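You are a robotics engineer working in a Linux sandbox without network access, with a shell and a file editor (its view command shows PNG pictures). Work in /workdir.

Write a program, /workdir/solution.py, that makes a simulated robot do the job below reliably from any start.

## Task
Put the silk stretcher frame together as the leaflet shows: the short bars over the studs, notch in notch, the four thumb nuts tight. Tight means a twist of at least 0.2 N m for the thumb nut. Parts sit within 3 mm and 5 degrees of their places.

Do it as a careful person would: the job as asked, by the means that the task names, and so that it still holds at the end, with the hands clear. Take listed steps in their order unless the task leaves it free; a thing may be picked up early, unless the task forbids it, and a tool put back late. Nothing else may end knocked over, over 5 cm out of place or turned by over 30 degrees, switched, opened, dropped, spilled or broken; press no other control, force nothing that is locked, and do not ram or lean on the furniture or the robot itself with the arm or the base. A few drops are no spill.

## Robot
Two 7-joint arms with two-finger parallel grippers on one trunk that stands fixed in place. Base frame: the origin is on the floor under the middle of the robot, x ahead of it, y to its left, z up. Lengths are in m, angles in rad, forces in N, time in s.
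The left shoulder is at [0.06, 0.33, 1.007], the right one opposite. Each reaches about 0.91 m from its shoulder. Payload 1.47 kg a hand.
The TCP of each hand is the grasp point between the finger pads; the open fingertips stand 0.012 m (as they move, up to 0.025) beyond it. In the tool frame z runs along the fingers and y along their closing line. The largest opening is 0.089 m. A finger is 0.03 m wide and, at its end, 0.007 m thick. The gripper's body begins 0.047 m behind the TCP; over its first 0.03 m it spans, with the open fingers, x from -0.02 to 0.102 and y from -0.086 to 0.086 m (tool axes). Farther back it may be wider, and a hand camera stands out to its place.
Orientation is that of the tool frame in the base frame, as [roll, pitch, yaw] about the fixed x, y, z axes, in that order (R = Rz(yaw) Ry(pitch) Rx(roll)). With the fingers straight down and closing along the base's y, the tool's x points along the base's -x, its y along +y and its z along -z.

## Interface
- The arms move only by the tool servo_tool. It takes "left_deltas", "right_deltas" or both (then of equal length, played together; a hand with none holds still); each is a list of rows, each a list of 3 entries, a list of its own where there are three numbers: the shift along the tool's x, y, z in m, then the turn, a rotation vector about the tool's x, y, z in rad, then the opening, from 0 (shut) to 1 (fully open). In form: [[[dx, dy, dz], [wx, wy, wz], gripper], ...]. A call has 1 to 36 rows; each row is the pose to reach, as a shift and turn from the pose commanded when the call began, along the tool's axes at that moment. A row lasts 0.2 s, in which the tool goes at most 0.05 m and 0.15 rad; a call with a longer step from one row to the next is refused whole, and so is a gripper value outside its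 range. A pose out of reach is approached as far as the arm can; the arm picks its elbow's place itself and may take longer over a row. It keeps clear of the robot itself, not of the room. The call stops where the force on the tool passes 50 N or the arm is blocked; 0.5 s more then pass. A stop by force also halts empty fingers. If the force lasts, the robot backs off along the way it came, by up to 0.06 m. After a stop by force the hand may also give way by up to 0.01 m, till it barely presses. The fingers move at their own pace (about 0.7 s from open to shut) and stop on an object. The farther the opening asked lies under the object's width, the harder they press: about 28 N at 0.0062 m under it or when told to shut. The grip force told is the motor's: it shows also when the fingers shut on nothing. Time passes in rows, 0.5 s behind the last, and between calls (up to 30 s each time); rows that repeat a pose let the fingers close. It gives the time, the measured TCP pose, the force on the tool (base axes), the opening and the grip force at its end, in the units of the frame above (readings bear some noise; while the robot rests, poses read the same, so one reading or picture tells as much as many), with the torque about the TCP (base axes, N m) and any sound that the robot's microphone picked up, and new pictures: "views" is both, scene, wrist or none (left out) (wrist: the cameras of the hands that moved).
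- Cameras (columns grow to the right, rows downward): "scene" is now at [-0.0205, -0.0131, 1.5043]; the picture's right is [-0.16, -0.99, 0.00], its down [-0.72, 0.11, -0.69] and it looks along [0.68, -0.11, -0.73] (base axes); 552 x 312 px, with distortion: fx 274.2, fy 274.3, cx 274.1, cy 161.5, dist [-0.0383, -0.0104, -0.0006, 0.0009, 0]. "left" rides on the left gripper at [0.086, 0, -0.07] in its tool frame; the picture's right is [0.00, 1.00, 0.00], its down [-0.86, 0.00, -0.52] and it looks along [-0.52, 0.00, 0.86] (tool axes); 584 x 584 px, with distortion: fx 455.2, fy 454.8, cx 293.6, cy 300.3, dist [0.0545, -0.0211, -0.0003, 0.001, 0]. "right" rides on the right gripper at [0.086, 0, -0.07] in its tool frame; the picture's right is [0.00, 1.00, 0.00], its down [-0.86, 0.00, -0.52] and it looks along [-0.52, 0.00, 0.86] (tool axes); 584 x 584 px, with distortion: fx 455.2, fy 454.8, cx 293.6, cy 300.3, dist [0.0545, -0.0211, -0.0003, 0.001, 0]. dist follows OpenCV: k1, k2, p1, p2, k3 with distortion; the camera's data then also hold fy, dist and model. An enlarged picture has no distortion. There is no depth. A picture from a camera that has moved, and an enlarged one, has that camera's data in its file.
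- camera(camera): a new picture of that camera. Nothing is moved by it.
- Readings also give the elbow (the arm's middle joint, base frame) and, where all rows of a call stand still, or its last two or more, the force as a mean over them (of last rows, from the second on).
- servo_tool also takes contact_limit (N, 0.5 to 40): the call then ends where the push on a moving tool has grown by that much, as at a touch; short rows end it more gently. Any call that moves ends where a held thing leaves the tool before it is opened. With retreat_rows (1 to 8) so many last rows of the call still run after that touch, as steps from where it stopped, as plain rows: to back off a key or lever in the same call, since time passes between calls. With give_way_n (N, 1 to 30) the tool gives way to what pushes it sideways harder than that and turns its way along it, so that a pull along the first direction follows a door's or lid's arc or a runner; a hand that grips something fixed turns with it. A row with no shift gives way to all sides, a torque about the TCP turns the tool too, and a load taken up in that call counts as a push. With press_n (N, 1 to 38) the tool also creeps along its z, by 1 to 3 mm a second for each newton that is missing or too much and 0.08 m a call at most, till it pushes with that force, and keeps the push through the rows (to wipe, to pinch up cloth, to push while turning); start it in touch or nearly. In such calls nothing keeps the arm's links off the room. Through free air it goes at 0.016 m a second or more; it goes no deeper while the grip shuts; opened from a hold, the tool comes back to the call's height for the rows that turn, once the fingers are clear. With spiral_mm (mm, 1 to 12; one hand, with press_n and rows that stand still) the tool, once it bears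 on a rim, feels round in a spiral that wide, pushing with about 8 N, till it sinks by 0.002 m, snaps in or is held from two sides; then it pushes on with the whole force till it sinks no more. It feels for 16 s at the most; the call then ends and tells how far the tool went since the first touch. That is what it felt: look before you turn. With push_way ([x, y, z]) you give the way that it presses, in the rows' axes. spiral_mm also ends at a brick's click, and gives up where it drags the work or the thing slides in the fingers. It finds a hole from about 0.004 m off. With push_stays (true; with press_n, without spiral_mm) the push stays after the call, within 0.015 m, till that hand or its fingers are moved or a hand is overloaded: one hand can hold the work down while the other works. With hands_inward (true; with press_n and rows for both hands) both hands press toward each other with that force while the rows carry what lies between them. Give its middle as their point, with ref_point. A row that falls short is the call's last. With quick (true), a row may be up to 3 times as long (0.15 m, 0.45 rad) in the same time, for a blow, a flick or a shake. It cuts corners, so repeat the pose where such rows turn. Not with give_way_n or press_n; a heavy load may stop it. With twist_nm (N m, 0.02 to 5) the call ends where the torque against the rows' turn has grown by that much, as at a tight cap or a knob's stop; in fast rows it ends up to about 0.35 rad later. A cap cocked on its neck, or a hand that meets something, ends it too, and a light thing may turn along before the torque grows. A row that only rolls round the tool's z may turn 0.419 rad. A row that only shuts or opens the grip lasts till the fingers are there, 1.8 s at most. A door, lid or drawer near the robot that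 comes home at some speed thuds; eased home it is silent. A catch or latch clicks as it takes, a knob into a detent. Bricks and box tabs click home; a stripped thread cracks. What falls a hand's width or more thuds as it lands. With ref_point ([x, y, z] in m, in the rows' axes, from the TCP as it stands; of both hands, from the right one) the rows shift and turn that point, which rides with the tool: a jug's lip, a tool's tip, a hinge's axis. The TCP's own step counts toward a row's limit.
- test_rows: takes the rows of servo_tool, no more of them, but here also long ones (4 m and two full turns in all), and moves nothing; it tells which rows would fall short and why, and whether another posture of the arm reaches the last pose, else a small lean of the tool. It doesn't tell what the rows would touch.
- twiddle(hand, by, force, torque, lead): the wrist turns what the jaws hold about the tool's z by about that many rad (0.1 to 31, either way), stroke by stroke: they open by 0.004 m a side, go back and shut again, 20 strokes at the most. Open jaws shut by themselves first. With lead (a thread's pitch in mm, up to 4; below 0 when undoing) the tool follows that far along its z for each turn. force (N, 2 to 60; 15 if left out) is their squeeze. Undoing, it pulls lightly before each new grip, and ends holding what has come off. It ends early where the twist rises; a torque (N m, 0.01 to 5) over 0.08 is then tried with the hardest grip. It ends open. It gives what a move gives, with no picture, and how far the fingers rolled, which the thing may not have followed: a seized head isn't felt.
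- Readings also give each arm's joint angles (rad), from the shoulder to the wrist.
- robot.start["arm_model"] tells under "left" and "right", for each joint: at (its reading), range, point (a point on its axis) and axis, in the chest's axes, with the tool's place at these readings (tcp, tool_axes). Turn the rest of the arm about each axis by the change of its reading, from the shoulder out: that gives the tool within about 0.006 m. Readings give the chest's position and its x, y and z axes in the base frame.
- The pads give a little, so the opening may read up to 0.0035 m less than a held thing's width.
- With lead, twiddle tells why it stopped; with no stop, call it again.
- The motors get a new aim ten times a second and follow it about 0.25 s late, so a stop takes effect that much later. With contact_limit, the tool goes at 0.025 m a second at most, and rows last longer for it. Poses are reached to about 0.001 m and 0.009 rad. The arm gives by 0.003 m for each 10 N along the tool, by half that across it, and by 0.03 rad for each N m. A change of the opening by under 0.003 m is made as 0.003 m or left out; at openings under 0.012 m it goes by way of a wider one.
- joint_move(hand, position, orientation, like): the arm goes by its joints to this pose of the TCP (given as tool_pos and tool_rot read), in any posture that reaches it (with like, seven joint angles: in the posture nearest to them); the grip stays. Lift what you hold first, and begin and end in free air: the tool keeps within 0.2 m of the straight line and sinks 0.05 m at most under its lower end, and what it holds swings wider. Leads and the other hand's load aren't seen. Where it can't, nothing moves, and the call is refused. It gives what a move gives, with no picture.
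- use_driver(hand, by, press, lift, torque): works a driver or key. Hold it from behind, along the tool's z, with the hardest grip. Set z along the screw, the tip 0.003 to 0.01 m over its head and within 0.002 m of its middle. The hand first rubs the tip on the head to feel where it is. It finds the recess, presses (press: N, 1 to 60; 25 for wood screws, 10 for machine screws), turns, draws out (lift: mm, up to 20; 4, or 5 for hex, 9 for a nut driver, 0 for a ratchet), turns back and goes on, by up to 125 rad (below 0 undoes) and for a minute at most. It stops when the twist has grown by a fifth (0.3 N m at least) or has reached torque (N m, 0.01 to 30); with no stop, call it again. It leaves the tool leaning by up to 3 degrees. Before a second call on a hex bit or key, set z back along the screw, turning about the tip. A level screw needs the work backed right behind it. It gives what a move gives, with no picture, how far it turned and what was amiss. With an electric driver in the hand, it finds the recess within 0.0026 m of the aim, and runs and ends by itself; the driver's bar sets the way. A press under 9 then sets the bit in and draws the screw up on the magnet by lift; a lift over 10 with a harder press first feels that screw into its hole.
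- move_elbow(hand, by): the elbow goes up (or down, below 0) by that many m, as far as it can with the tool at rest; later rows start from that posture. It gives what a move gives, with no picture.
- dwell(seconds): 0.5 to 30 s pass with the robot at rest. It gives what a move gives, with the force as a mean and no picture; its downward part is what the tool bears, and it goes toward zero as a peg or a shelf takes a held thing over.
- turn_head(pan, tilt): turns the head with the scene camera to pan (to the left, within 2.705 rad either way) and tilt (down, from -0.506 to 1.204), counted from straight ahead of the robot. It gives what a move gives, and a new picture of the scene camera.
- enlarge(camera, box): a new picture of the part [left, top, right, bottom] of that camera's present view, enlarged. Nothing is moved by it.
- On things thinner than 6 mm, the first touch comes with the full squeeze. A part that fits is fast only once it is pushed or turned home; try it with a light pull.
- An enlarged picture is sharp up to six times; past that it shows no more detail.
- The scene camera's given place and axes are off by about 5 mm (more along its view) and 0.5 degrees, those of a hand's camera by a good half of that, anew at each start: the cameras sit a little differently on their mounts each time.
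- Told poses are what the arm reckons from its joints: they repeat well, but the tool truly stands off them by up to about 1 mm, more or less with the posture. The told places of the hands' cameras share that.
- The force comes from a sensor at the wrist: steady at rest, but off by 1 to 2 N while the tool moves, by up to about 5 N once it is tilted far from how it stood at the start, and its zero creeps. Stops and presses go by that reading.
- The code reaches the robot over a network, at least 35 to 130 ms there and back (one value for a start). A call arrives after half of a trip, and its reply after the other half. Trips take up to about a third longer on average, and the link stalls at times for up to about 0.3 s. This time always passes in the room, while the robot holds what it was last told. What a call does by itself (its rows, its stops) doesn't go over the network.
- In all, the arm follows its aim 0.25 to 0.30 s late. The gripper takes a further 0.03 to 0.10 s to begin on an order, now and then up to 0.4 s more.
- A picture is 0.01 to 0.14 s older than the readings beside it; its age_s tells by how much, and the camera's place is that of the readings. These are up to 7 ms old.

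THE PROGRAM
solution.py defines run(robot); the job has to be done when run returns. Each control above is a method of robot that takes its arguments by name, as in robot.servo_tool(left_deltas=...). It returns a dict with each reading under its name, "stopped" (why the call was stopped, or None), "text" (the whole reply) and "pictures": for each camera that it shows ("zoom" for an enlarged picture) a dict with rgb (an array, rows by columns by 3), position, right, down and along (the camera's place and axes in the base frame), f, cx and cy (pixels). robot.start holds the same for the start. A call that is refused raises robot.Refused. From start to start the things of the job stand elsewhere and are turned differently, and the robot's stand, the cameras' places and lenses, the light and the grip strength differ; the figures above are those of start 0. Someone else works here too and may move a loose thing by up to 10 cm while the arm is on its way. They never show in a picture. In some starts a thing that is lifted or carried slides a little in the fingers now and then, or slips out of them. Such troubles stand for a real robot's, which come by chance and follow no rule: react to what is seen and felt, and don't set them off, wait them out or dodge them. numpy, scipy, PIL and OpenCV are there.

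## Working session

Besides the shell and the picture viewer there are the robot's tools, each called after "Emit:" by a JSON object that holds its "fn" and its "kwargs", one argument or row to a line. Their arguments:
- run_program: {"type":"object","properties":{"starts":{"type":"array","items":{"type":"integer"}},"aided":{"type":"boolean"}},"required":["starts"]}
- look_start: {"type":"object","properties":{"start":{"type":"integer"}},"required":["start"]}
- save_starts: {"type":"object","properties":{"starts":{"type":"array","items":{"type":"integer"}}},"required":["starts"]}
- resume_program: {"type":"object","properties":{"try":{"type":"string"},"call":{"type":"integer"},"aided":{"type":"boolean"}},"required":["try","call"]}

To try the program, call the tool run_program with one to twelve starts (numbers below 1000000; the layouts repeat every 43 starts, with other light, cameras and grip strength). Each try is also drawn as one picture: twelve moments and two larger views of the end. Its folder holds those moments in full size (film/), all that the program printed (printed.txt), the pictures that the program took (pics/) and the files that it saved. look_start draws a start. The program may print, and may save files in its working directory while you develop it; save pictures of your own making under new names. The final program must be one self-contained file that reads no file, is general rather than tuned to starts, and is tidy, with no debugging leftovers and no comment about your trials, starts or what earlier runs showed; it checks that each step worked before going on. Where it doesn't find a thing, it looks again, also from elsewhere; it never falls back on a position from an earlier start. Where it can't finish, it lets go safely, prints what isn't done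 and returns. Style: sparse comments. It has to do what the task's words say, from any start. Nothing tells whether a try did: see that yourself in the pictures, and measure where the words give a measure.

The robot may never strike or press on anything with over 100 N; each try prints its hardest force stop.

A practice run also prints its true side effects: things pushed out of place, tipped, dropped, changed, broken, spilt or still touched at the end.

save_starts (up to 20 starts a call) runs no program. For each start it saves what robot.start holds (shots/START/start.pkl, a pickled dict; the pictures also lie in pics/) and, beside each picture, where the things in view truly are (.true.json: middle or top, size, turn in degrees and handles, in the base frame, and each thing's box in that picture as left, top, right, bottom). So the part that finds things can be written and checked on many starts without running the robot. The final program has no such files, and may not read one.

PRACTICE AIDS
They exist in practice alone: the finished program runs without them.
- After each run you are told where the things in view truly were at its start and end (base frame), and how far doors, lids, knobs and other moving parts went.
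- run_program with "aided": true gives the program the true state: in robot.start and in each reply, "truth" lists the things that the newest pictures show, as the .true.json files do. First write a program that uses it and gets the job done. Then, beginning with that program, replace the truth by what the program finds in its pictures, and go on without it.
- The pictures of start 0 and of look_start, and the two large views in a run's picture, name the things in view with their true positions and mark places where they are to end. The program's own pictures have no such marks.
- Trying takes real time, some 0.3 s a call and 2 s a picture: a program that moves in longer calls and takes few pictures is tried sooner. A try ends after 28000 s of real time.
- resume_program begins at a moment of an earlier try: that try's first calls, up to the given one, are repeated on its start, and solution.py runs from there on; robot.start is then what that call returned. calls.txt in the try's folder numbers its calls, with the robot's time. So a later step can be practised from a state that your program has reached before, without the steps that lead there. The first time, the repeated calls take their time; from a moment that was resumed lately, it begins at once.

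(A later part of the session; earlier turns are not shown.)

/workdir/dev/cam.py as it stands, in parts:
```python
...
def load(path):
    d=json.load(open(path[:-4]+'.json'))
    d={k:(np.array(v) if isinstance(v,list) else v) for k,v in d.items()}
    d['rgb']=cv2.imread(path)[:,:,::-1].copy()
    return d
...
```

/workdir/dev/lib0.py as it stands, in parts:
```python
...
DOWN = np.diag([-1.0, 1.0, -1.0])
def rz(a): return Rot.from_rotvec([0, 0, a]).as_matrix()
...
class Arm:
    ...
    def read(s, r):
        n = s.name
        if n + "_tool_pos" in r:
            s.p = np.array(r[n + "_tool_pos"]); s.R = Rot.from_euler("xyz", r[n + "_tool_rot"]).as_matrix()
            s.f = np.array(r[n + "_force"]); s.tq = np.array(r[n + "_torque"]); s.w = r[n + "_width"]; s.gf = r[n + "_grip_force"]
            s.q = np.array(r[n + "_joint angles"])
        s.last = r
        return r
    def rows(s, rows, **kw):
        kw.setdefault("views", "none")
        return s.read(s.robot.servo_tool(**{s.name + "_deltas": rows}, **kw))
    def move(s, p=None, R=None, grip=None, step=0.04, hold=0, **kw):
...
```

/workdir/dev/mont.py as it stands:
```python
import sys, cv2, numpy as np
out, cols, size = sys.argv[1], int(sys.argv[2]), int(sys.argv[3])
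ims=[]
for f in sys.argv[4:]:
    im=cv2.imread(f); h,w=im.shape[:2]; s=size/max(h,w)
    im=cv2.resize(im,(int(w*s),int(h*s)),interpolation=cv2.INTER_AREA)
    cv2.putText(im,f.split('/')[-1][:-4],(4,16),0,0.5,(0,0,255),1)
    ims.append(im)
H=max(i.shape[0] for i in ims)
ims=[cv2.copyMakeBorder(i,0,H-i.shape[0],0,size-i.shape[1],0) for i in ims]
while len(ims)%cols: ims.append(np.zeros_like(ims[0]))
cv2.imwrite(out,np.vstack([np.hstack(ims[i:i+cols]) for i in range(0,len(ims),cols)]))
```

View /workdir/dev/m.png

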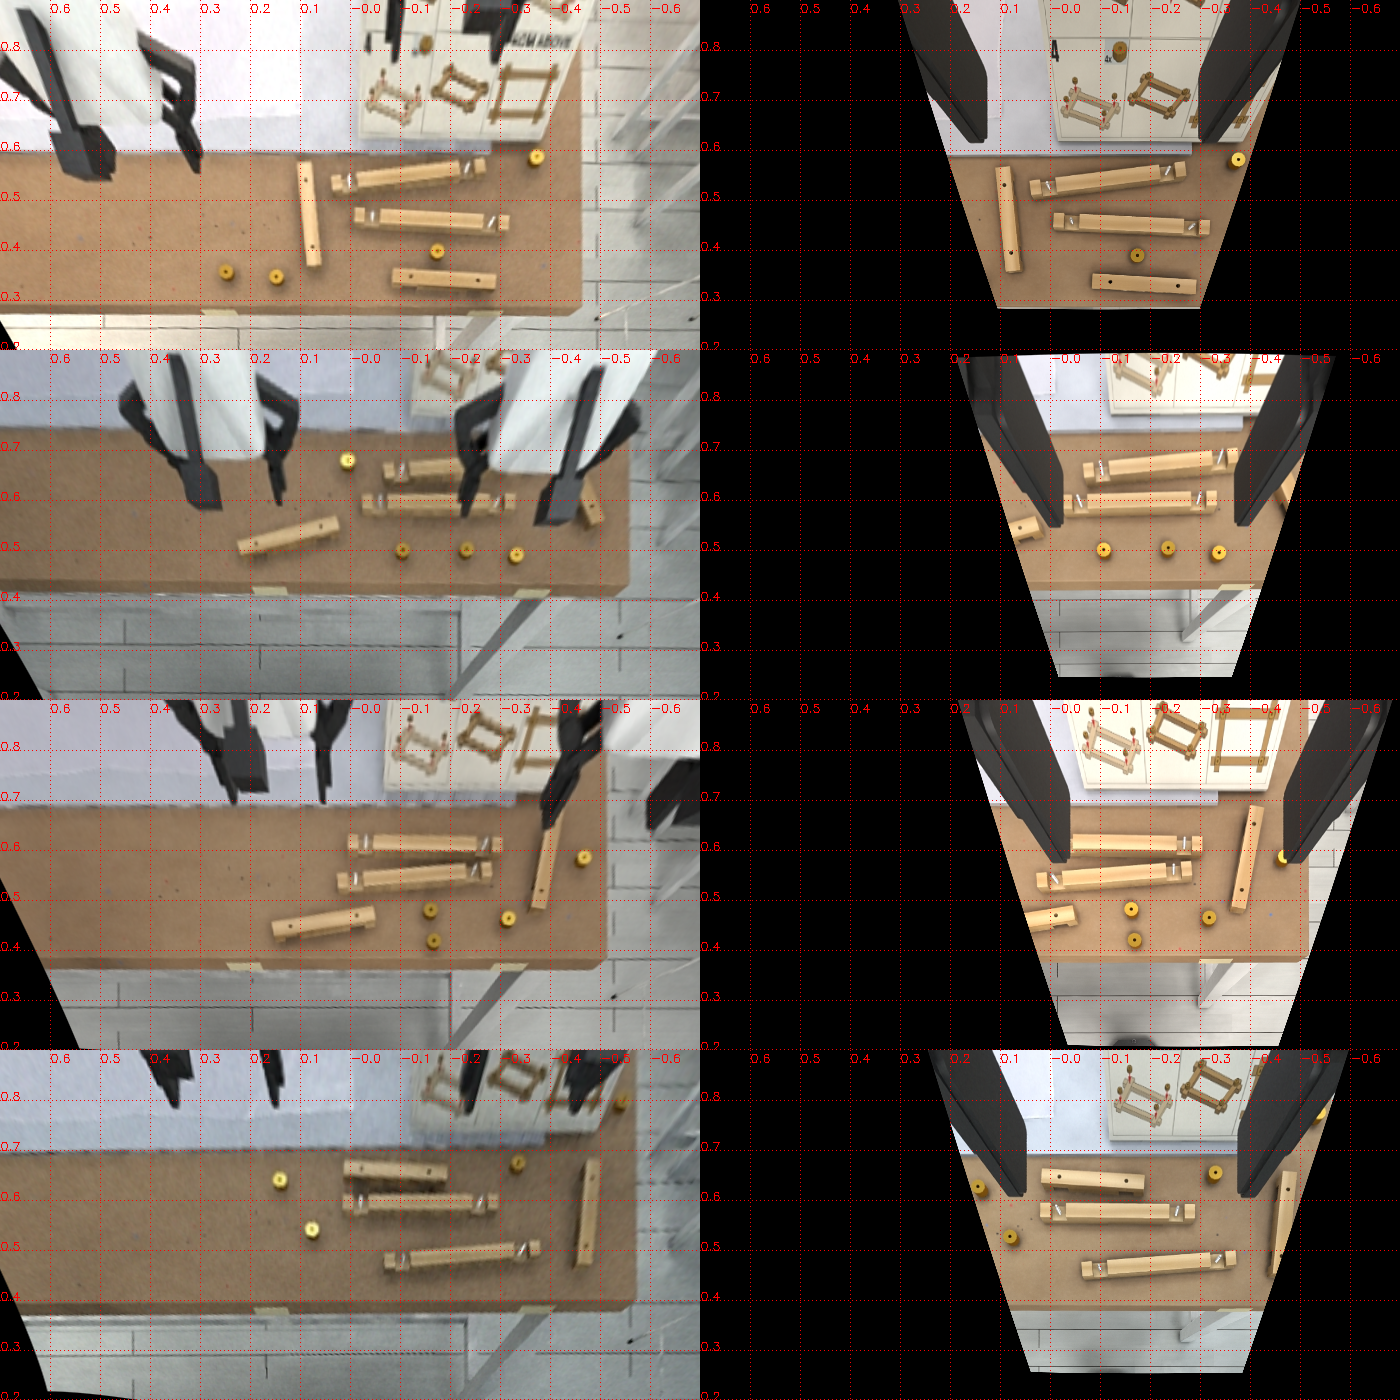

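```bash
cd /workdir && cat > dev/e1.py <<'EOF'
def run(robot):
    L, R = Arm(robot, "left"), Arm(robot, "right")
    st = robot.start
    R.move([0.35, -0.45, 1.15], DOWN)
    robot.turn_head(pan=0.3, tilt=0.6)
    p0 = np.array([0.42, 0.13, 1.12])
    for yaw, g in ((0.3, 1.0), (0.3, 0.5), (0.3, 0.3), (0.3 - np.pi / 2, 0.5)):
        r = L.move(p0, rz(yaw) @ DOWN, grip=g, hold=4)
        print(L.p, L.q, r["text"].split("\n")[-5:])
        robot.enlarge(camera="scene", box=[126, 70, 426, 240])
    L.move([0.45, 0.28, 1.0], DOWN, grip=1.0)
    for g in (1.0, 0.6, 0.45, 0.31, 0.0):
        L.move([0.45, 0.28, 0.935], DOWN, grip=g, hold=4)
        r = L.move([0.45, 0.28, 0.90], DOWN, step=0.002, contact_limit=3)
        print("touch", g, L.p, L.w, L.f, r["stopped"])
        r = L.read(robot.dwell(seconds=0.5)); print(L.p, L.f)
    L.move([0.45, 0.28, 0.96], DOWN, grip=0.5)
    rng = np.random.default_rng(0)
    for k in range(4):
        p = np.array([0.47, 0.25, 0.96]) + rng.uniform(-0.03, 0.03, 3) * [1, 1, 0.3]; Rr = rz(rng.uniform(-0.5, 0.5)) @ DOWN
        for i in range(4): L.move(p, Rr)
        r = L.read(robot.dwell(seconds=1)); print("dwell", (L.p - p) * 1e3)
        print()
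EOF
cat dev/lib0.py dev/e1.py > solution.py
```

```text
(no output)
```

Emit:
{"fn": "run_program", "kwargs": {
  "starts": [0],
  "aided": true
}}

```text
start 0: the program ran to its end; ended at 65 s after 47 calls; force stops 0; side effects: none; picture: runs/006_start0/film.png
truly, at the start (base frame, m): long frame bar middle [0.602, -0.151, 0.914], turned 89.0 degrees; long frame bar middle [0.54, -0.13, 0.914], turned -85.0 degrees; short frame bar middle [0.45, 0.046, 0.909], turned 99.0 degrees; short frame bar middle [0.573, -0.389, 0.909], turned -11.0 degrees; thumb nut middle [0.474, -0.163, 0.907], turned -163.0 degrees; thumb nut middle [0.577, -0.462, 0.907], turned -180.0 degrees; thumb nut middle [0.414, -0.169, 0.907], turned 41.0 degrees; thumb nut middle [0.458, -0.314, 0.907], turned -18.0 degrees
truly, at the end (base frame, m): long frame bar middle [0.602, -0.151, 0.914], turned 89.0 degrees; long frame bar middle [0.54, -0.13, 0.914], turned -85.0 degrees; short frame bar middle [0.45, 0.046, 0.909], turned 99.0 degrees; short frame bar middle [0.573, -0.389, 0.909], turned -11.0 degrees; thumb nut middle [0.474, -0.163, 0.907], turned -163.0 degrees; thumb nut middle [0.577, -0.462, 0.907], turned -180.0 degrees; thumb nut middle [0.414, -0.169, 0.907], turned 41.0 degrees; thumb nut middle [0.458, -0.314, 0.907], turned -18.0 degrees
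anged by as much as was asked; the commanded pose now lies on the row's line, as far along as the tool got
[0.4504 0.2806 0.9249] [0.3 0.2 0.2]
left to [0.45 0.28 0.96] err mm [-0.5 -0.8  0. ] rot [ 0.0016 -0.007   0.0036] F [ 0.1 -0.2  0.1] w 0.0439 None t 42.5
left to [0.4782 0.2362 0.9517] err mm [-0.2177  0.1128 -0.0375] rot [ 0.0019  0.0069 -0.0081] F [0.2 0.1 0.5] w 0.0439 None t 44.0
left to [0.4782 0.2362 0.9517] err mm [-0.3177  0.2128  0.0625] rot [ 0.004  -0.0044  0.0039] F [-0.1  0.2  0.3] w 0.0439 None t 44.8
left to [0.4782 0.2362 0.9517] err mm [ 0.1823  0.0128 -0.1375] rot [-0.0058  0.0031  0.0019] F [0.2 0.1 0.3] w 0.0439 None t 45.6
left to [0.4782 0.2362 0.9517] err mm [ 0.3823  0.0128 -0.0375] rot [ 0.005  -0.0026  0.0029] F [0.  0.3 0. ] w 0.0439 None t 46.5
dwell [ 0.2823 -0.0872  0.0625]

left to [0.4888 0.2748 0.9619] err mm [-0.3962  0.5347 -0.7194] rot [ 0.0011  0.0023 -0.0029] F [0.  0.2 0.2] w 0.0439 None t 49.9
left to [0.4888 0.2748 0.9619] err mm [-0.2962 -0.4653  0.3806] rot [-0.0066 -0.0005  0.0021] F [-0.3  0.1  0.4] w 0.0439 None t 50.8
left to [0.4888 0.2748 0.9619] err mm [ 0.7038 -0.5653  0.1806] rot [0.0011 0.0023 0.0021] F [ 0.1 -0.3  0.1] w 0.0439 None t 51.7
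left to [0.4888 0.2748 0.9619] err mm [-0.2962  0.5347  0.1806] rot [ 0.0011  0.0023 -0.0059] F [-0.1 -0.1  0.2] w 0.0439 None t 52.5
dwell [-0.2962  0.4347  0.0806]

left to [0.4726 0.2761 0.9657] err mm [-0.1175  0.0957 -0.5854] rot [-0.0039 -0.0059 -0.0023] F [0.3 0.  0.4] w 0.0439 None t 56.0
left to [0.4726 0.2761 0.9657] err mm [ 0.0825 -0.0043  0.2146] rot [ 0.0067 -0.0036 -0.0003] F [ 0.4 -0.1  0.4] w 0.0439 None t 56.8
left to [0.4726 0.2761 0.9657] err mm [ 0.2825 -0.0043  0.1146] rot [0.0037 0.006  0.0087] F [0.4 0.  0. ] w 0.0439 None t 57.7
left to [0.4726 0.2761 0.9657] err mm [0.1825 0.0957 0.3146] rot [-0.0058  0.0031 -0.0003] F [0.1 0.2 0.4] w 0.0439 None t 58.5
dwell [0.1825 0.0957 0.2146]

left to [0.4914 0.222  0.9641] err mm [-0.1443  0.3849 -0.7338] rot [ 0.0021 -0.0049 -0.0022] F [0.3 0.3 0.3] w 0.0439 None t 61.2
left to [0.4914 0.222  0.9641] err mm [-0.3443 -0.7151  0.3662] rot [-0.0009  0.0024 -0.0042] F [ 0.  -0.1  0.4] w 0.0439 None t 62.0
left to [0.4914 0.222  0.9641] err mm [-0.8443  0.0849 -0.4338] rot [-0.0009  0.0024  0.0048] F [0.1 0.  0.1] w 0.0439 None t 62.9
left to [0.4914 0.222  0.9641] err mm [ 0.8557 -0.1151  0.5662] rot [-0.0009  0.0024 -0.0032] F [ 0.3 -0.2 -0.3] w 0.0439 None t 63.7
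dwell [ 0.8557 -0.1151  0.4662]
```

```bash
cd /workdir && head -32 runs/006_start0/printed.txt | cut -c1-330; python3 dev/mont.py dev/m.png 2 700 runs/006_start0/pics/*zoom.png
```

```text
right to [ 0.35 -0.45  1.15] err mm [ 0.2 -0.4  0.1] rot [0.0036 0.002  0.0004] F [-0.5  0.1  0.1] w 0.0888 None t 1.8
left to [0.42 0.13 1.12] err mm [-0.6  0.1  0.1] rot [ 0.0023  0.0049 -0.0054] F [0.1 0.2 0.3] w 0.0888 None t 5.3
[0.4194 0.1301 1.1201] [ 0.511 -0.208 -0.002  1.822  0.     1.532 -2.339] ['right_elbow: [-0.01, -0.5392, 1.2069]', "left joints allow a turn about the tool's z of: [0.698, -5.411]", 'chest position: [0.0001, 0.0, 1.007]', 'chest axes: [[1.0, 0.0, 0.0], [0.0, 1.0, 0.0], [0.0, 0.0, 1.0]]', 'head pan, tilt: [0.298, 0.6]']
left to [0.42 0.13 1.12] err mm [ 0.   0.3 -1. ] rot [-0.0038 -0.0064  0.0056] F [ 0.2 -0.1  0.3] w 0.0439 None t 7.1
[0.42   0.1303 1.119 ] [ 0.51  -0.216 -0.002  1.836 -0.002  1.515 -2.328] ['right_elbow: [-0.01, -0.5392, 1.2069]', "left joints allow a turn about the tool's z of: [0.698, -5.411]", 'chest position: [0.0001, 0.0, 1.007]', 'chest axes: [[1.0, 0.0, 0.0], [0.0, 1.0, 0.0], [0.0, 0.0, 1.0]]', 'head pan, tilt: [0.298, 0.6]']
left to [0.42 0.13 1.12] err mm [ 0.5 -0.7  0.5] rot [ 0.0023  0.0049 -0.0034] F [-0.2  0.   0.2] w 0.0268 None t 8.8
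[0.4205 0.1293 1.1205] [ 0.51  -0.202 -0.002  1.815  0.     1.534 -2.337] ['right_elbow: [-0.01, -0.5392, 1.2069]', "left joints allow a turn about the tool's z of: [0.698, -5.411]", 'chest position: [0.0001, 0.0, 1.007]', 'chest axes: [[1.0, 0.0, 0.0], [0.0, 1.0, 0.0], [0.0, 0.0, 1.0]]', 'head pan, tilt: [0.298, 0.6]']
left to [0.42 0.13 1.12] err mm [0.1 0.8 0.4] rot [ 0.0005 -0.0015  0.0052] F [ 0.2  0.  -0.1] w 0.0439 None t 12.9
[0.4201 0.1308 1.1204] [ 2.443 -1.134 -0.904  1.724 -0.956  2.084 -3.063] ['right_elbow: [-0.01, -0.5392, 1.2069]', "left joints allow a turn about the tool's z of: [0.175, -6.283]", 'chest position: [0.0001, 0.0, 1.007]', 'chest axes: [[1.0, 0.0, 0.0], [0.0, 1.0, 0.0], [0.0, 0.0, 1.0]]', 'head pan, tilt: [0.298, 0.6]']
left to [0.45 0.28 1.  ] err mm [-0.2 -1.4 -0.2] rot [ 0.0016 -0.002  -0.0056] F [ 0.2 -0.5  0.3] w 0.0888 None t 15.7
left to [0.45  0.28  0.935] err mm [0.5 0.3 0.1] rot [-0.0076 -0.      0.0056] F [0.  0.1 0.4] w 0.0888 None t 17.5
left to [0.45 0.28 0.9 ] err mm [-0.4  0.1 13.1] rot [0.0006 0.002  0.0056] F [-0.1  0.3  0.5] w 0.0888 stopped in row 13 (left hand): the force on the tool changed by as much as was asked; the commanded pose now lies on the row's line, as far along as the tool got t 20.8
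touch 1.0 [0.4496 0.2801 0.9131] 0.0888 [-0.1  0.3  0.5] stopped in row 13 (left hand): the force on the tool changed by as much as was asked; the commanded pose now lies on the row's line, as far along as the tool got
[0.4497 0.2801 0.9131] [0.  0.1 0.1]
left to [0.45  0.28  0.935] err mm [ 0.9  0.1 -0.4] rot [ 0.0016 -0.     -0.0056] F [ 0.  -0.1  0.3] w 0.0528 None t 23.6
left to [0.45 0.28 0.9 ] err mm [ 0.1  0.2 23.1] rot [-0.0006  0.     -0.0056] F [-0.2  0.2  1. ] w 0.0528 stopped in row 9 (left hand): the force on the tool changed by as much as was asked; the commanded pose now lies on the row's line, as far along as the tool got t 25.9
touch 0.6 [0.4501 0.2802 0.9231] 0.0528 [-0.2  0.2  1. ] stopped in row 9 (left hand): the force on the tool changed by as much as was asked; the commanded pose now lies on the row's line, as far along as the tool got
[0.4501 0.2801 0.9232] [-0.2  0.   0.8]
left to [0.45  0.28  0.935] err mm [-0.2 -0.3 -0.2] rot [0.0006 0.     0.0036] F [ 0.3 -0.1  0.2] w 0.04 None t 28.7
left to [0.45 0.28 0.9 ] err mm [ 0.3  0.2 24.9] rot [0.0006 0.     0.0036] F [0.3 0.3 0.6] w 0.04 stopped in row 8 (left hand): the force on the tool changed by as much as was asked; the commanded pose now lies on the row's line, as far along as the tool got t 30.9
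touch 0.45 [0.4503 0.2802 0.9249] 0.04 [0.3 0.3 0.6] stopped in row 8 (left hand): the force on the tool changed by as much as was asked; the commanded pose now lies on the row's line, as far along as the tool got
[0.4503 0.2801 0.9249] [0.1 0.1 0.4]
left to [0.45  0.28  0.935] err mm [-0.4 -0.1 -0.2] rot [-0.0016  0.     -0.0056] F [0.  0.2 0. ] w 0.0279 None t 33.6
left to [0.45 0.28 0.9 ] err mm [ 0.2  0.1 25.7] rot [-0.0016  0.     -0.0056] F [0.  0.  0.6] w 0.0279 stopped in row 7 (left hand): the force on the tool changed by as much as was asked; the commanded pose now lies on the row's line, as far along as the tool got t 35.7
touch 0.31 [0.4502 0.2801 0.9257] 0.0279 [0.  0.  0.6] stopped in row 7 (left hand): the force on the tool changed by as much as was asked; the commanded pose now lies on the row's line, as far along as the tool got
[0.4502 0.28   0.9257] [0.1 0.  0.5]
left to [0.45  0.28  0.935] err mm [0.  0.1 0.2] rot [-0.0016 -0.      0.0036] F [0.2 0.1 0.1] w 0.0 None t 38.5
left to [0.45 0.28 0.9 ] err mm [ 0.3  0.6 24.9] rot [-0.0016 -0.      0.0036] F [ 0.4 -0.2  0.4] w 0.0 stopped in row 7 (left hand): the force on the tool changed by as much as was asked; the commanded pose now lies on the row's line, as far along as the tool got t 40.5
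touch 0.0 [0.4503 0.2806 0.9249] 0.0 [ 0.4 -0.2  0.4] stopped in row 7 (left hand): the force on the tool changed by as much as was asked; the commanded pose now lies on the row's line, as far along as the tool got
[0.4504 0.2806 0.9249] [0.3 0.2 0.2]
left to [0.45 0.28 0.96] err mm [-0.5 -0.8  0. ] rot [ 0.0016 -0.007   0.0036] F [ 0.1 -0.2  0.1] w 0.0439 None t 42.5
left to [0.4782 0.2362 0.9517] err mm [-0.2177  0.1128 -0.0375] rot [ 0.0019  0.0069 -0.0081] F [0.2 0.1 0.5] w 0.0439 None t 44.0
```

View /workdir/dev/m.png

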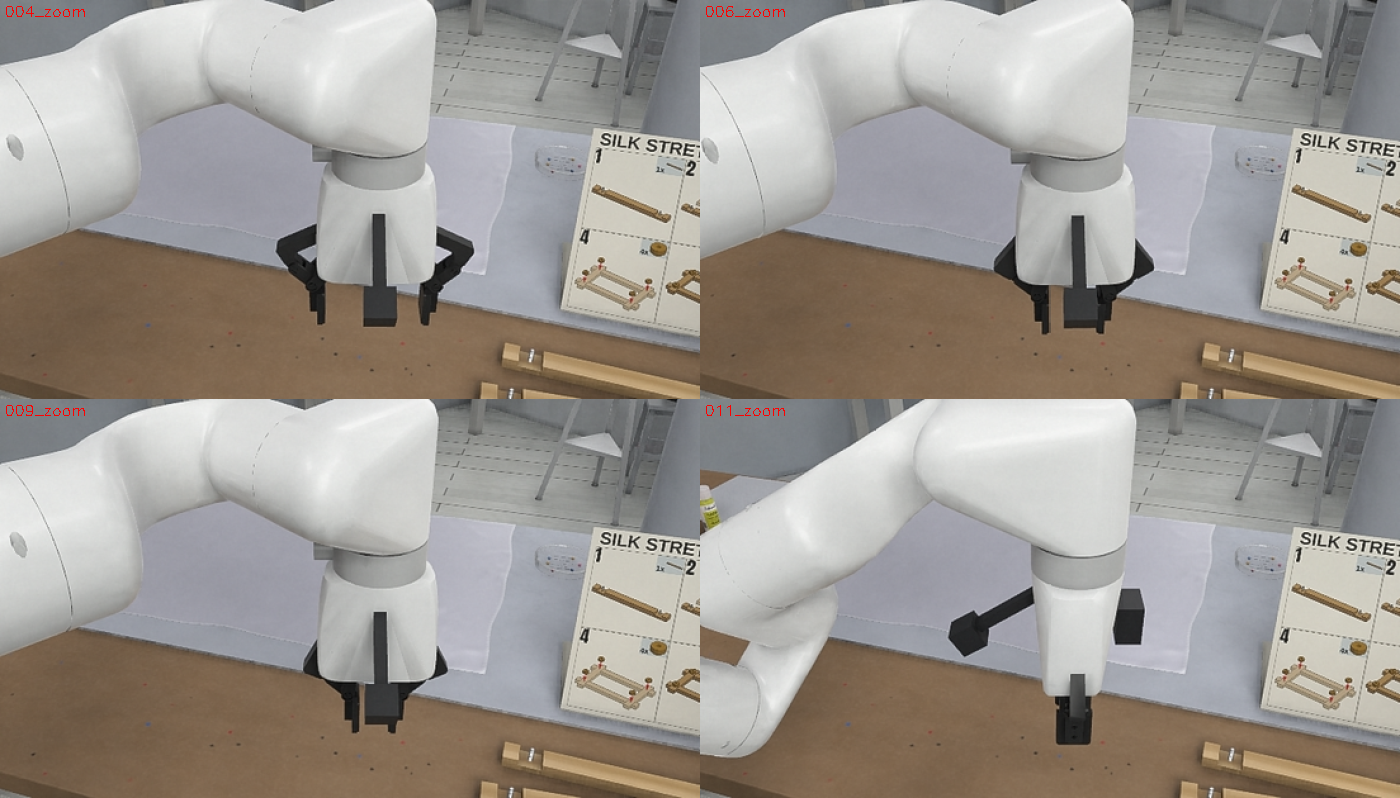

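```bash
cd /workdir && cat > dev/e1.py <<'EOF'
def run(robot):
    L, R = Arm(robot, "left"), Arm(robot, "right")
    R.move([0.35, -0.45, 1.15], DOWN)
    L.move([0.45, 0.15, 1.1], rz(1.5) @ DOWN, grip=0.5)
    L.move([0.5, 0.15, 0.97], rz(np.pi) @ DOWN, grip=0.5)
    p0, R0 = L.p.copy(), L.R.copy()
    cp = np.zeros(3); cw = np.zeros(3)
    def step(d, w, n=1):
        nonlocal cp, cw
        cp += d; cw += w
        L.rows([[list(map(float, d)), list(map(float, w)), 0.5]] * n)
        print("cmd", cp * 1e3, cw * 1e3, "| err", (R0.T @ (L.p - p0) - cp) * 1e3, (Rot.from_matrix(R0.T @ L.R).as_rotvec() - cw) * 1e3, L.q)
    np.set_printoptions(precision=3, suppress=True, linewidth=200)
    z = np.zeros(3)
    step(z, z)
    for s in [1] * 6 + [-1] * 6: step(np.array([s * 0.0003, 0, 0]), z)
    for s in [1] * 4 + [-1] * 4: step(np.array([0, s * 0.0003, 0]), z)
    for s in [1] * 4 + [-1] * 4: step(z, np.array([0, 0, s * 0.002]))
    for s in [1] * 4 + [-1] * 4: step(np.array([0, 0, s * 0.003]), z)
    for s in [1] * 2 + [-1] * 2: step(np.array([0, 0, s * 0.003]), z, 6)
EOF
cat dev/lib0.py dev/e1.py > solution.py
```

```text
(no output)
```

Emit:
{"fn": "run_program", "kwargs": {
  "starts": [0],
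  "aided": true
}}

```text
start 0: the program ran to its end; ended at 47 s after 44 calls; force stops 0; side effects: none; picture: runs/007_start0/film.png
truly, at the start (base frame, m): long frame bar middle [0.602, -0.151, 0.914], turned 89.0 degrees; long frame bar middle [0.54, -0.13, 0.914], turned -85.0 degrees; short frame bar middle [0.45, 0.046, 0.909], turned 99.0 degrees; short frame bar middle [0.573, -0.389, 0.909], turned -11.0 degrees; thumb nut middle [0.474, -0.163, 0.907], turned -163.0 degrees; thumb nut middle [0.577, -0.462, 0.907], turned -180.0 degrees; thumb nut middle [0.414, -0.169, 0.907], turned 41.0 degrees; thumb nut middle [0.458, -0.314, 0.907], turned -18.0 degrees
truly, at the end (base frame, m): long frame bar middle [0.602, -0.151, 0.914], turned 89.0 degrees; long frame bar middle [0.54, -0.13, 0.914], turned -85.0 degrees; short frame bar middle [0.45, 0.046, 0.909], turned 99.0 degrees; short frame bar middle [0.573, -0.389, 0.909], turned -11.0 degrees; thumb nut middle [0.474, -0.163, 0.907], turned -163.0 degrees; thumb nut middle [0.577, -0.462, 0.907], turned -180.0 degrees; thumb nut middle [0.414, -0.169, 0.907], turned 41.0 degrees; thumb nut middle [0.458, -0.314, 0.907], turned -18.0 degrees
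.005  3.   ] [0.307 0.021 0.079 2.007 0.002 1.119 0.382]
cmd [0. 0. 0.] [0. 0. 2.] | err [-0.199 -0.     0.101] [ 0.015 -0.005  1.   ] [0.307 0.021 0.079 2.007 0.002 1.119 0.382]
cmd [0. 0. 0.] [0. 0. 4.] | err [-0.199 -0.     0.101] [ 0.015 -0.005 -1.   ] [0.307 0.021 0.079 2.007 0.002 1.119 0.382]
cmd [0. 0. 0.] [0. 0. 6.] | err [-0.199 -0.     0.101] [ 0.015 -0.005 -3.   ] [0.307 0.021 0.079 2.007 0.002 1.119 0.382]
cmd [0. 0. 0.] [0. 0. 8.] | err [-0.199 -0.     0.101] [ 0.015 -0.005 -5.   ] [0.307 0.021 0.079 2.007 0.002 1.119 0.382]
cmd [0. 0. 0.] [0. 0. 6.] | err [-0.199 -0.     0.101] [ 0.015 -0.005 -3.   ] [0.307 0.021 0.079 2.007 0.002 1.119 0.382]
cmd [0. 0. 0.] [0. 0. 4.] | err [-0.199 -0.     0.101] [ 0.015 -0.005 -1.   ] [0.307 0.021 0.079 2.007 0.002 1.119 0.382]
cmd [0. 0. 0.] [0. 0. 2.] | err [-0.199 -0.     0.101] [ 0.015 -0.005  1.   ] [0.307 0.021 0.079 2.007 0.002 1.119 0.382]
cmd [0. 0. 0.] [0. 0. 0.] | err [-0.199 -0.     0.101] [ 0.015 -0.005  3.   ] [0.307 0.021 0.079 2.007 0.002 1.119 0.382]
cmd [0. 0. 3.] [0. 0. 0.] | err [-0.083 -0.105  0.3  ] [ 0.015 -0.005  3.   ] [0.307 0.024 0.08  2.012 0.002 1.11  0.382]
cmd [0. 0. 6.] [0. 0. 0.] | err [-0.066 -0.111  0.8  ] [ 0.015 -0.005  3.   ] [0.307 0.026 0.08  2.019 0.002 1.101 0.382]
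cmd [0. 0. 9.] [0. 0. 0.] | err [ 0.348 -0.215  0.698] [ 0.015 -0.005  3.   ] [0.307 0.03  0.08  2.023 0.002 1.093 0.382]
cmd [ 0.  0. 12.] [0. 0. 0.] | err [ 0.06  -0.119 -0.   ] [ 0.015 -0.005  3.   ] [0.307 0.031 0.08  2.028 0.002 1.087 0.382]
cmd [0. 0. 9.] [0. 0. 0.] | err [ 0.044 -0.114 -0.2  ] [ 0.015 -0.005  3.   ] [0.307 0.028 0.08  2.023 0.002 1.094 0.382]
cmd [0. 0. 6.] [0. 0. 0.] | err [-0.267 -0.011  0.601] [ 0.015 -0.005  3.   ] [0.307 0.026 0.08  2.019 0.002 1.101 0.382]
cmd [0. 0. 3.] [0. 0. 0.] | err [-0.083 -0.305  0.4  ] [ 0.015 -0.005  3.   ] [0.307 0.023 0.08  2.012 0.002 1.11  0.382]
cmd [0. 0. 0.] [0. 0. 0.] | err [ 0.001 -0.3    0.2  ] [ 0.015 -0.005  3.   ] [0.307 0.019 0.08  2.007 0.002 1.119 0.382]
cmd [0. 0. 3.] [0. 0. 0.] | err [ 0.016 -0.105  0.2  ] [ 0.015 -0.005  3.   ] [0.307 0.023 0.08  2.012 0.002 1.11  0.382]
cmd [0. 0. 6.] [0. 0. 0.] | err [ 0.231 -0.21   0.299] [ 0.015 -0.005  3.   ] [0.307 0.026 0.08  2.018 0.002 1.101 0.382]
cmd [0. 0. 3.] [0. 0. 0.] | err [ 0.016 -0.305  0.299] [ 0.015 -0.005  3.   ] [0.307 0.024 0.08  2.012 0.002 1.11  0.382]
cmd [0. 0. 0.] [0. 0. 0.] | err [-0.098 -0.3    0.3  ] [ 0.015 -0.005  3.   ] [0.307 0.021 0.08  2.007 0.002 1.119 0.382]
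```

```bash
cd /workdir && cat runs/007_start0/printed.txt | python3 -c "
import sys,re
for l in sys.stdin:
    print(re.sub(r' +',' ',l.rstrip()))" | head -14
```

```text
right to [ 0.35 -0.45 1.15] err mm [ 0.2 -0.4 0.1] rot [0.0036 0.002 0.0004] F [-0.5 0.1 0.1] w 0.0888 None t 1.8
left to [0.45 0.15 1.1 ] err mm [-0.2 0.1 -0.6] rot [-0.0022 -0.0034 0.0026] F [-0.1 0.3 0.5] w 0.0439 None t 4.7
left to [0.5 0.15 0.97] err mm [-0.2 0.1 0.6] rot [-0.0016 0.005 0. ] F [-0.1 -0.6 0.5] w 0.0439 None t 7.9
cmd [0. 0. 0.] [0. 0. 0.] | err [-0.3 0.1 0.002] [ 0.015 -0.005 3. ] [0.309 0.021 0.079 2.007 0.002 1.119 0.382]
cmd [0.3 0. 0. ] [0. 0. 0.] | err [-0.5 0.1 0.001] [ 0.015 -0.005 3. ] [0.309 0.021 0.079 2.007 0.002 1.119 0.382]
cmd [0.6 0. 0. ] [0. 0. 0.] | err [ 0.301 -0. 0.295] [ 0.015 -0.005 3. ] [0.307 0.024 0.079 2.002 0.002 1.121 0.382]
cmd [0.9 0. 0. ] [0. 0. 0.] | err [0.001 0.1 0.196] [ 0.015 -0.005 3. ] [0.309 0.024 0.079 2.002 0.002 1.119 0.382]
cmd [1.2 0. 0. ] [0. 0. 0.] | err [-0.299 0.1 0.196] [ 0.015 -0.005 3. ] [0.309 0.024 0.079 2.002 0.002 1.119 0.382]
cmd [1.5 0. 0. ] [0. 0. 0.] | err [-0.599 0.1 0.196] [ 0.015 -0.005 3. ] [0.309 0.024 0.079 2.002 0.002 1.119 0.382]
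cmd [1.8 0. 0. ] [0. 0. 0.] | err [0.101 0.5 0.191] [ 0.015 -0.005 3. ] [0.307 0.028 0.079 1.998 0.002 1.121 0.382]
cmd [1.5 0. 0. ] [0. 0. 0.] | err [0.3 0.5 0.092] [ 0.015 -0.005 3. ] [0.307 0.026 0.079 1.998 0.002 1.121 0.382]
cmd [1.2 0. 0. ] [0. 0. 0.] | err [-0.699 -0. 0.197] [ 0.015 -0.005 3. ] [0.307 0.023 0.079 2.004 0.002 1.119 0.382]
cmd [0.9 0. 0. ] [0. 0. 0.] | err [-0.299 0.1 0.197] [ 0.015 -0.005 3. ] [0.307 0.024 0.079 2.002 0.002 1.119 0.382]
cmd [0.6 0. 0. ] [0. 0. 0.] | err [ 0.001 -0. 0.197] [ 0.015 -0.005 3. ] [0.307 0.024 0.079 2.002 0.002 1.119 0.382]
```

```bash
cd /workdir && cat runs/007_start0/printed.txt | python3 -c "
import sys,re
for l in sys.stdin:
    print(re.sub(r' +',' ',l.rstrip()))" | sed -n 15,25p; python3 - <<'EOF'
import pickle,numpy as np
q=[]
for k in range(43):
    d=pickle.load(open(f'/workdir/shots/{k}/start.pkl','rb'))
    for h in ('left','right'):
        q.append(d[h+'_joint angles']+d['arm_model'][h]['at'])
q=np.array(q)
np.set_printoptions(precision=3,suppress=True,linewidth=200)
u=np.radians(0.1)
print('rms of fractional part, readings',np.sqrt((((q[:,:7]/u+0.5)%1-0.5)**2).mean(0)))
print('rms of fractional part, at',np.sqrt((((q[:,7:]/u+0.5)%1-0.5)**2).mean(0)))
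print('diff',np.abs(q[:,:7]-q[:,7:]).max(0)*1e3)
EOF
```

```text
cmd [0.3 0. 0. ] [0. 0. 0.] | err [-0.4 -0.1 -0.1] [ 0.015 -0.005 3. ] [0.309 0.021 0.079 2.007 0.002 1.119 0.382]
cmd [0. 0. 0.] [0. 0. 0.] | err [-0.2 -0.1 0.001] [ 0.015 -0.005 3. ] [0.309 0.021 0.079 2.007 0.002 1.119 0.382]
cmd [0. 0.3 0. ] [0. 0. 0.] | err [-0.2 -0.5 0.001] [ 0.015 -0.005 3. ] [0.309 0.021 0.079 2.007 0.002 1.119 0.382]
cmd [0. 0.6 0. ] [0. 0. 0.] | err [-0.2 -0.8 0.001] [ 0.015 -0.005 3. ] [0.309 0.021 0.079 2.007 0.002 1.119 0.382]
cmd [0. 0.9 0. ] [0. 0. 0.] | err [-0.298 0.2 0.303] [ 0.025 -0.008 5. ] [0.309 0.021 0.08 2.005 0.002 1.119 0.384]
cmd [0. 1.2 0. ] [0. 0. 0.] | err [-0.198 -0.3 0.302] [ 0.015 -0.005 3. ] [0.309 0.021 0.08 2.005 0.002 1.119 0.384]
cmd [0. 0.9 0. ] [0. 0. 0.] | err [-0.198 -0. 0.302] [ 0.015 -0.005 3. ] [0.309 0.021 0.08 2.005 0.002 1.119 0.384]
cmd [0. 0.6 0. ] [0. 0. 0.] | err [-0.198 0.3 0.302] [ 0.015 -0.005 3. ] [0.309 0.021 0.08 2.005 0.002 1.119 0.384]
cmd [0. 0.3 0. ] [0. 0. 0.] | err [-0.099 -0.5 0.1 ] [ 0.015 -0.005 3. ] [0.307 0.021 0.079 2.007 0.002 1.119 0.382]
cmd [0. 0. 0.] [0. 0. 0.] | err [-0.199 -0. 0.101] [ 0.015 -0.005 3. ] [0.307 0.021 0.079 2.007 0.002 1.119 0.382]
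cmd [0. 0. 0.] [0. 0. 2.] | err [-0.199 -0. 0.101] [ 0.015 -0.005 1. ] [0.307 0.021 0.079 2.007 0.002 1.119 0.382]
rms of fractional part, readings [0.159 0.172 0.164 0.161 0.175 0.172 0.18 ]
rms of fractional part, at [0.288 0.295 0.285 0.271 0.299 0.288 0.309]
diff [1.21 1.33 1.29 1.34 1.34 1.24 1.36]
```

```bash
cd /workdir && mkdir -p src && cat > src/a_head.py <<'EOF'
"""Assembles the silk stretcher frame: two long bars, two short bars, four thumb nuts."""
import itertools

import cv2
import numpy as np
from scipy import ndimage
from scipy.spatial.transform import Rotation

# Parts (m). A part's frame lies under its middle, with x along a bar.
HALF_LENGTH = {"long": 0.15, "short": 0.10, "nut": 0.0135}
HEIGHT = {"long": 0.018, "short": 0.018, "nut": 0.015}
COUNT = {"long": 2, "short": 2, "nut": 4}
HALF_WIDTH = 0.014
HALF_NOTCH = 0.0145
STUD_AT, STUD_TOP, STUD_RADIUS = 0.115, 0.028, 0.003
HOLE_AT, HOLE_RADIUS = 0.065, 0.0038
NUT_RADIUS, NUT_BORE = 0.0132, 0.00325

# Robot
FULL_OPENING = 0.089
WRIST_BACK, WRIST_ASIDE, ARM_LENGTH = 0.247, 0.076, 0.649
CAMERA_AT = np.array([0.086, 0.0, -0.07])
DOWN = np.diag([-1.0, 1.0, -1.0])
UP = np.array([0.0, 0.0, 1.0])


class Setback(Exception):
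    """A step did not go as planned; the scene has to be looked at again."""


def turn(vector):
    return Rotation.from_rotvec(vector).as_matrix()


def rot_z(angle):
    return turn([0.0, 0.0, angle])


def wrap(angle, period=2 * np.pi):
    return (angle + period / 2) % period - period / 2


def heading(angle):
    return np.array([np.cos(angle), np.sin(angle), 0.0])


def tool_axes(yaw, lean=0.0):
    """Fingers down; the camera sits opposite `yaw`, and `lean` tips the hand about its closing line."""
    return rot_z(yaw) @ turn([0.0, lean, 0.0]) @ DOWN


def tip_length(opening):
    """How far the fingertips stand beyond the TCP."""
    return float(np.interp(opening, [0.0, 0.028, 0.04, 0.053, 0.089], [0.0245, 0.0253, 0.0245, 0.0227, 0.0127]))

EOF
cat > src/c_arm.py <<'EOF'

class Arm:
    def __init__(self, robot, name):
        self.robot, self.name = robot, name
        self.side = 1.0 if name == "left" else -1.0
        self.shoulder = np.array(robot.start["chest position"]) + robot.start["arm_model"][name]["point"][0]
        self.opening = FULL_OPENING
        self.read(robot.start)

    def read(self, reply):
        get = lambda key: np.array(reply[f"{self.name}_{key}"], float)
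        self.pos, self.force, self.torque = get("tool_pos"), get("force"), get("torque")
        self.axes = Rotation.from_euler("xyz", get("tool_rot")).as_matrix()
        self.width = float(get("width"))
        self.yaw = np.arctan2(-self.axes[0, 1], self.axes[1, 1])
        self.lean = np.arctan2(-self.axes[2, 0], -self.axes[2, 2]) * -1
        wrist = self.side * get("joint angles")[6]
        self.yaw = self.unwound(self.pos, self.yaw, wrist)
        return reply

    def bearing(self, pos):
        return np.arctan2(pos[1] - self.shoulder[1], pos[0] - self.shoulder[0])

    def wrist_angle(self, pos, yaw):
        return wrap(yaw - self.bearing(pos) - np.pi)

    def unwound(self, pos, yaw, wrist=0.0):
        """The same yaw, counted so that going straight to it never crosses the last joint's stop."""
        return self.bearing(pos) + np.pi + wrist + wrap(self.wrist_angle(pos, yaw) - wrist)

    def spare_reach(self, pos, yaw=0.0, lean=0.0):
        along = tool_axes(yaw, lean)[:, 2] if lean else -UP
        span = pos - WRIST_BACK * along - self.shoulder
        axial = span @ along
        return ARM_LENGTH - np.hypot(np.sqrt(span @ span - axial ** 2) - WRIST_ASIDE, axial)

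    def servo(self, rows, **options):
        options.setdefault("views", "none")
        return self.read(self.robot.servo_tool(**{f"{self.name}_deltas": rows}, **options))

    def row(self, pos, axes):
        shift = self.axes.T @ (pos - self.pos)
        spin = Rotation.from_matrix(self.axes.T @ axes).as_rotvec()
        return [shift.tolist(), spin.tolist(), float(np.clip(self.opening / FULL_OPENING, 0.0, 1.0))]

    def follow(self, poses, step=0.04, rest=0, **options):
        """Goes through (position, yaw, lean) poses along straight lines."""
        last = np.r_[self.pos, self.yaw, self.lean]
        path = []
        for pos, yaw, lean in poses:
            goal = np.r_[pos, yaw, lean]
            gap = goal - last
            count = int(np.ceil(max(np.linalg.norm(gap[:3]) / step, np.linalg.norm(gap[3:]) / 0.13, 1e-6)))
            path += [last + gap * k / count for k in range(1, count + 1)]
            last = goal
        path += [last] * rest
        while True:
            count = 1
            while count < min(len(path), 36) and abs(path[count][3] - self.yaw) < 2.8:
                count += 1
            batch, path = path[:count], path[count:]
            rows = [self.row(q[:3], tool_axes(q[3], q[4])) for q in batch]
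            reply = self.servo(rows, **(dict(options, views="none") if path else options))
            if reply["stopped"] or not path:
                return reply

    def move(self, pos=None, yaw=None, lean=None, **options):
        pos = self.pos if pos is None else np.asarray(pos, float)
        yaw = self.yaw if yaw is None else self.unwound(pos, yaw)
        return self.follow([(pos, yaw, self.lean if lean is None else lean)], **options)

EOF
cat > dev/e1.py <<'EOF'
import pickle
def run(robot):
    np.set_printoptions(precision=3, suppress=True, linewidth=200)
    L, R = Arm(robot, "left"), Arm(robot, "right")
    log = []
    def go(a, p, yaw, lean=0.0, tag=None):
        r = a.move(p, yaw, lean, rest=1, views="wrist" if tag else "none")
        print(a.name, tag, np.array(p), "err", (a.pos - p) * 1e3, "yaw", round(a.yaw, 2), "lean", round(a.lean, 2), np.array(r[a.name + "_joint angles"]), "model", round(a.side * a.wrist_angle(a.pos, a.yaw), 2), "spare", round(a.spare_reach(a.pos, a.yaw, a.lean), 3), r["stopped"], r["time_s"])
        if tag: log.append((tag, a.name, r["pictures"][a.name], r["truth"], a.pos, a.axes))
    th = robot.start["truth"]
    xe = max(t["centre"][0] for t in th if t["name"] == "long frame bar") - 0.23
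    x = xe + 0.07
    go(L, [x, 0.30, 1.15], 0.45, tag="survey")
    go(R, [x, -0.30, 1.15], -0.45, tag="survey")
    go(R, [x, -0.12, 1.15], 0.0, tag="survey")
    go(R, [0.32, -0.45, 1.15], -1.2)
    go(L, [x, 0.10, 1.15], 0.0, tag="survey")
    go(L, [0.32, 0.45, 1.15], 1.2)
    c = np.array([xe + 0.15, -0.2, 1.02])
    for yaw in (-0.6, -1.57, np.pi, 1.57):
        go(R, c, yaw, tag="cal")
    go(R, c, np.pi, 0.5, tag="cal")
    go(R, c - [0.05, 0, 0.04], np.pi, 0.0, tag="cal")
    pickle.dump(log, open("log.pkl", "wb"))
EOF
cat src/a_head.py src/c_arm.py dev/e1.py > solution.py
```

```text
(no output)
```

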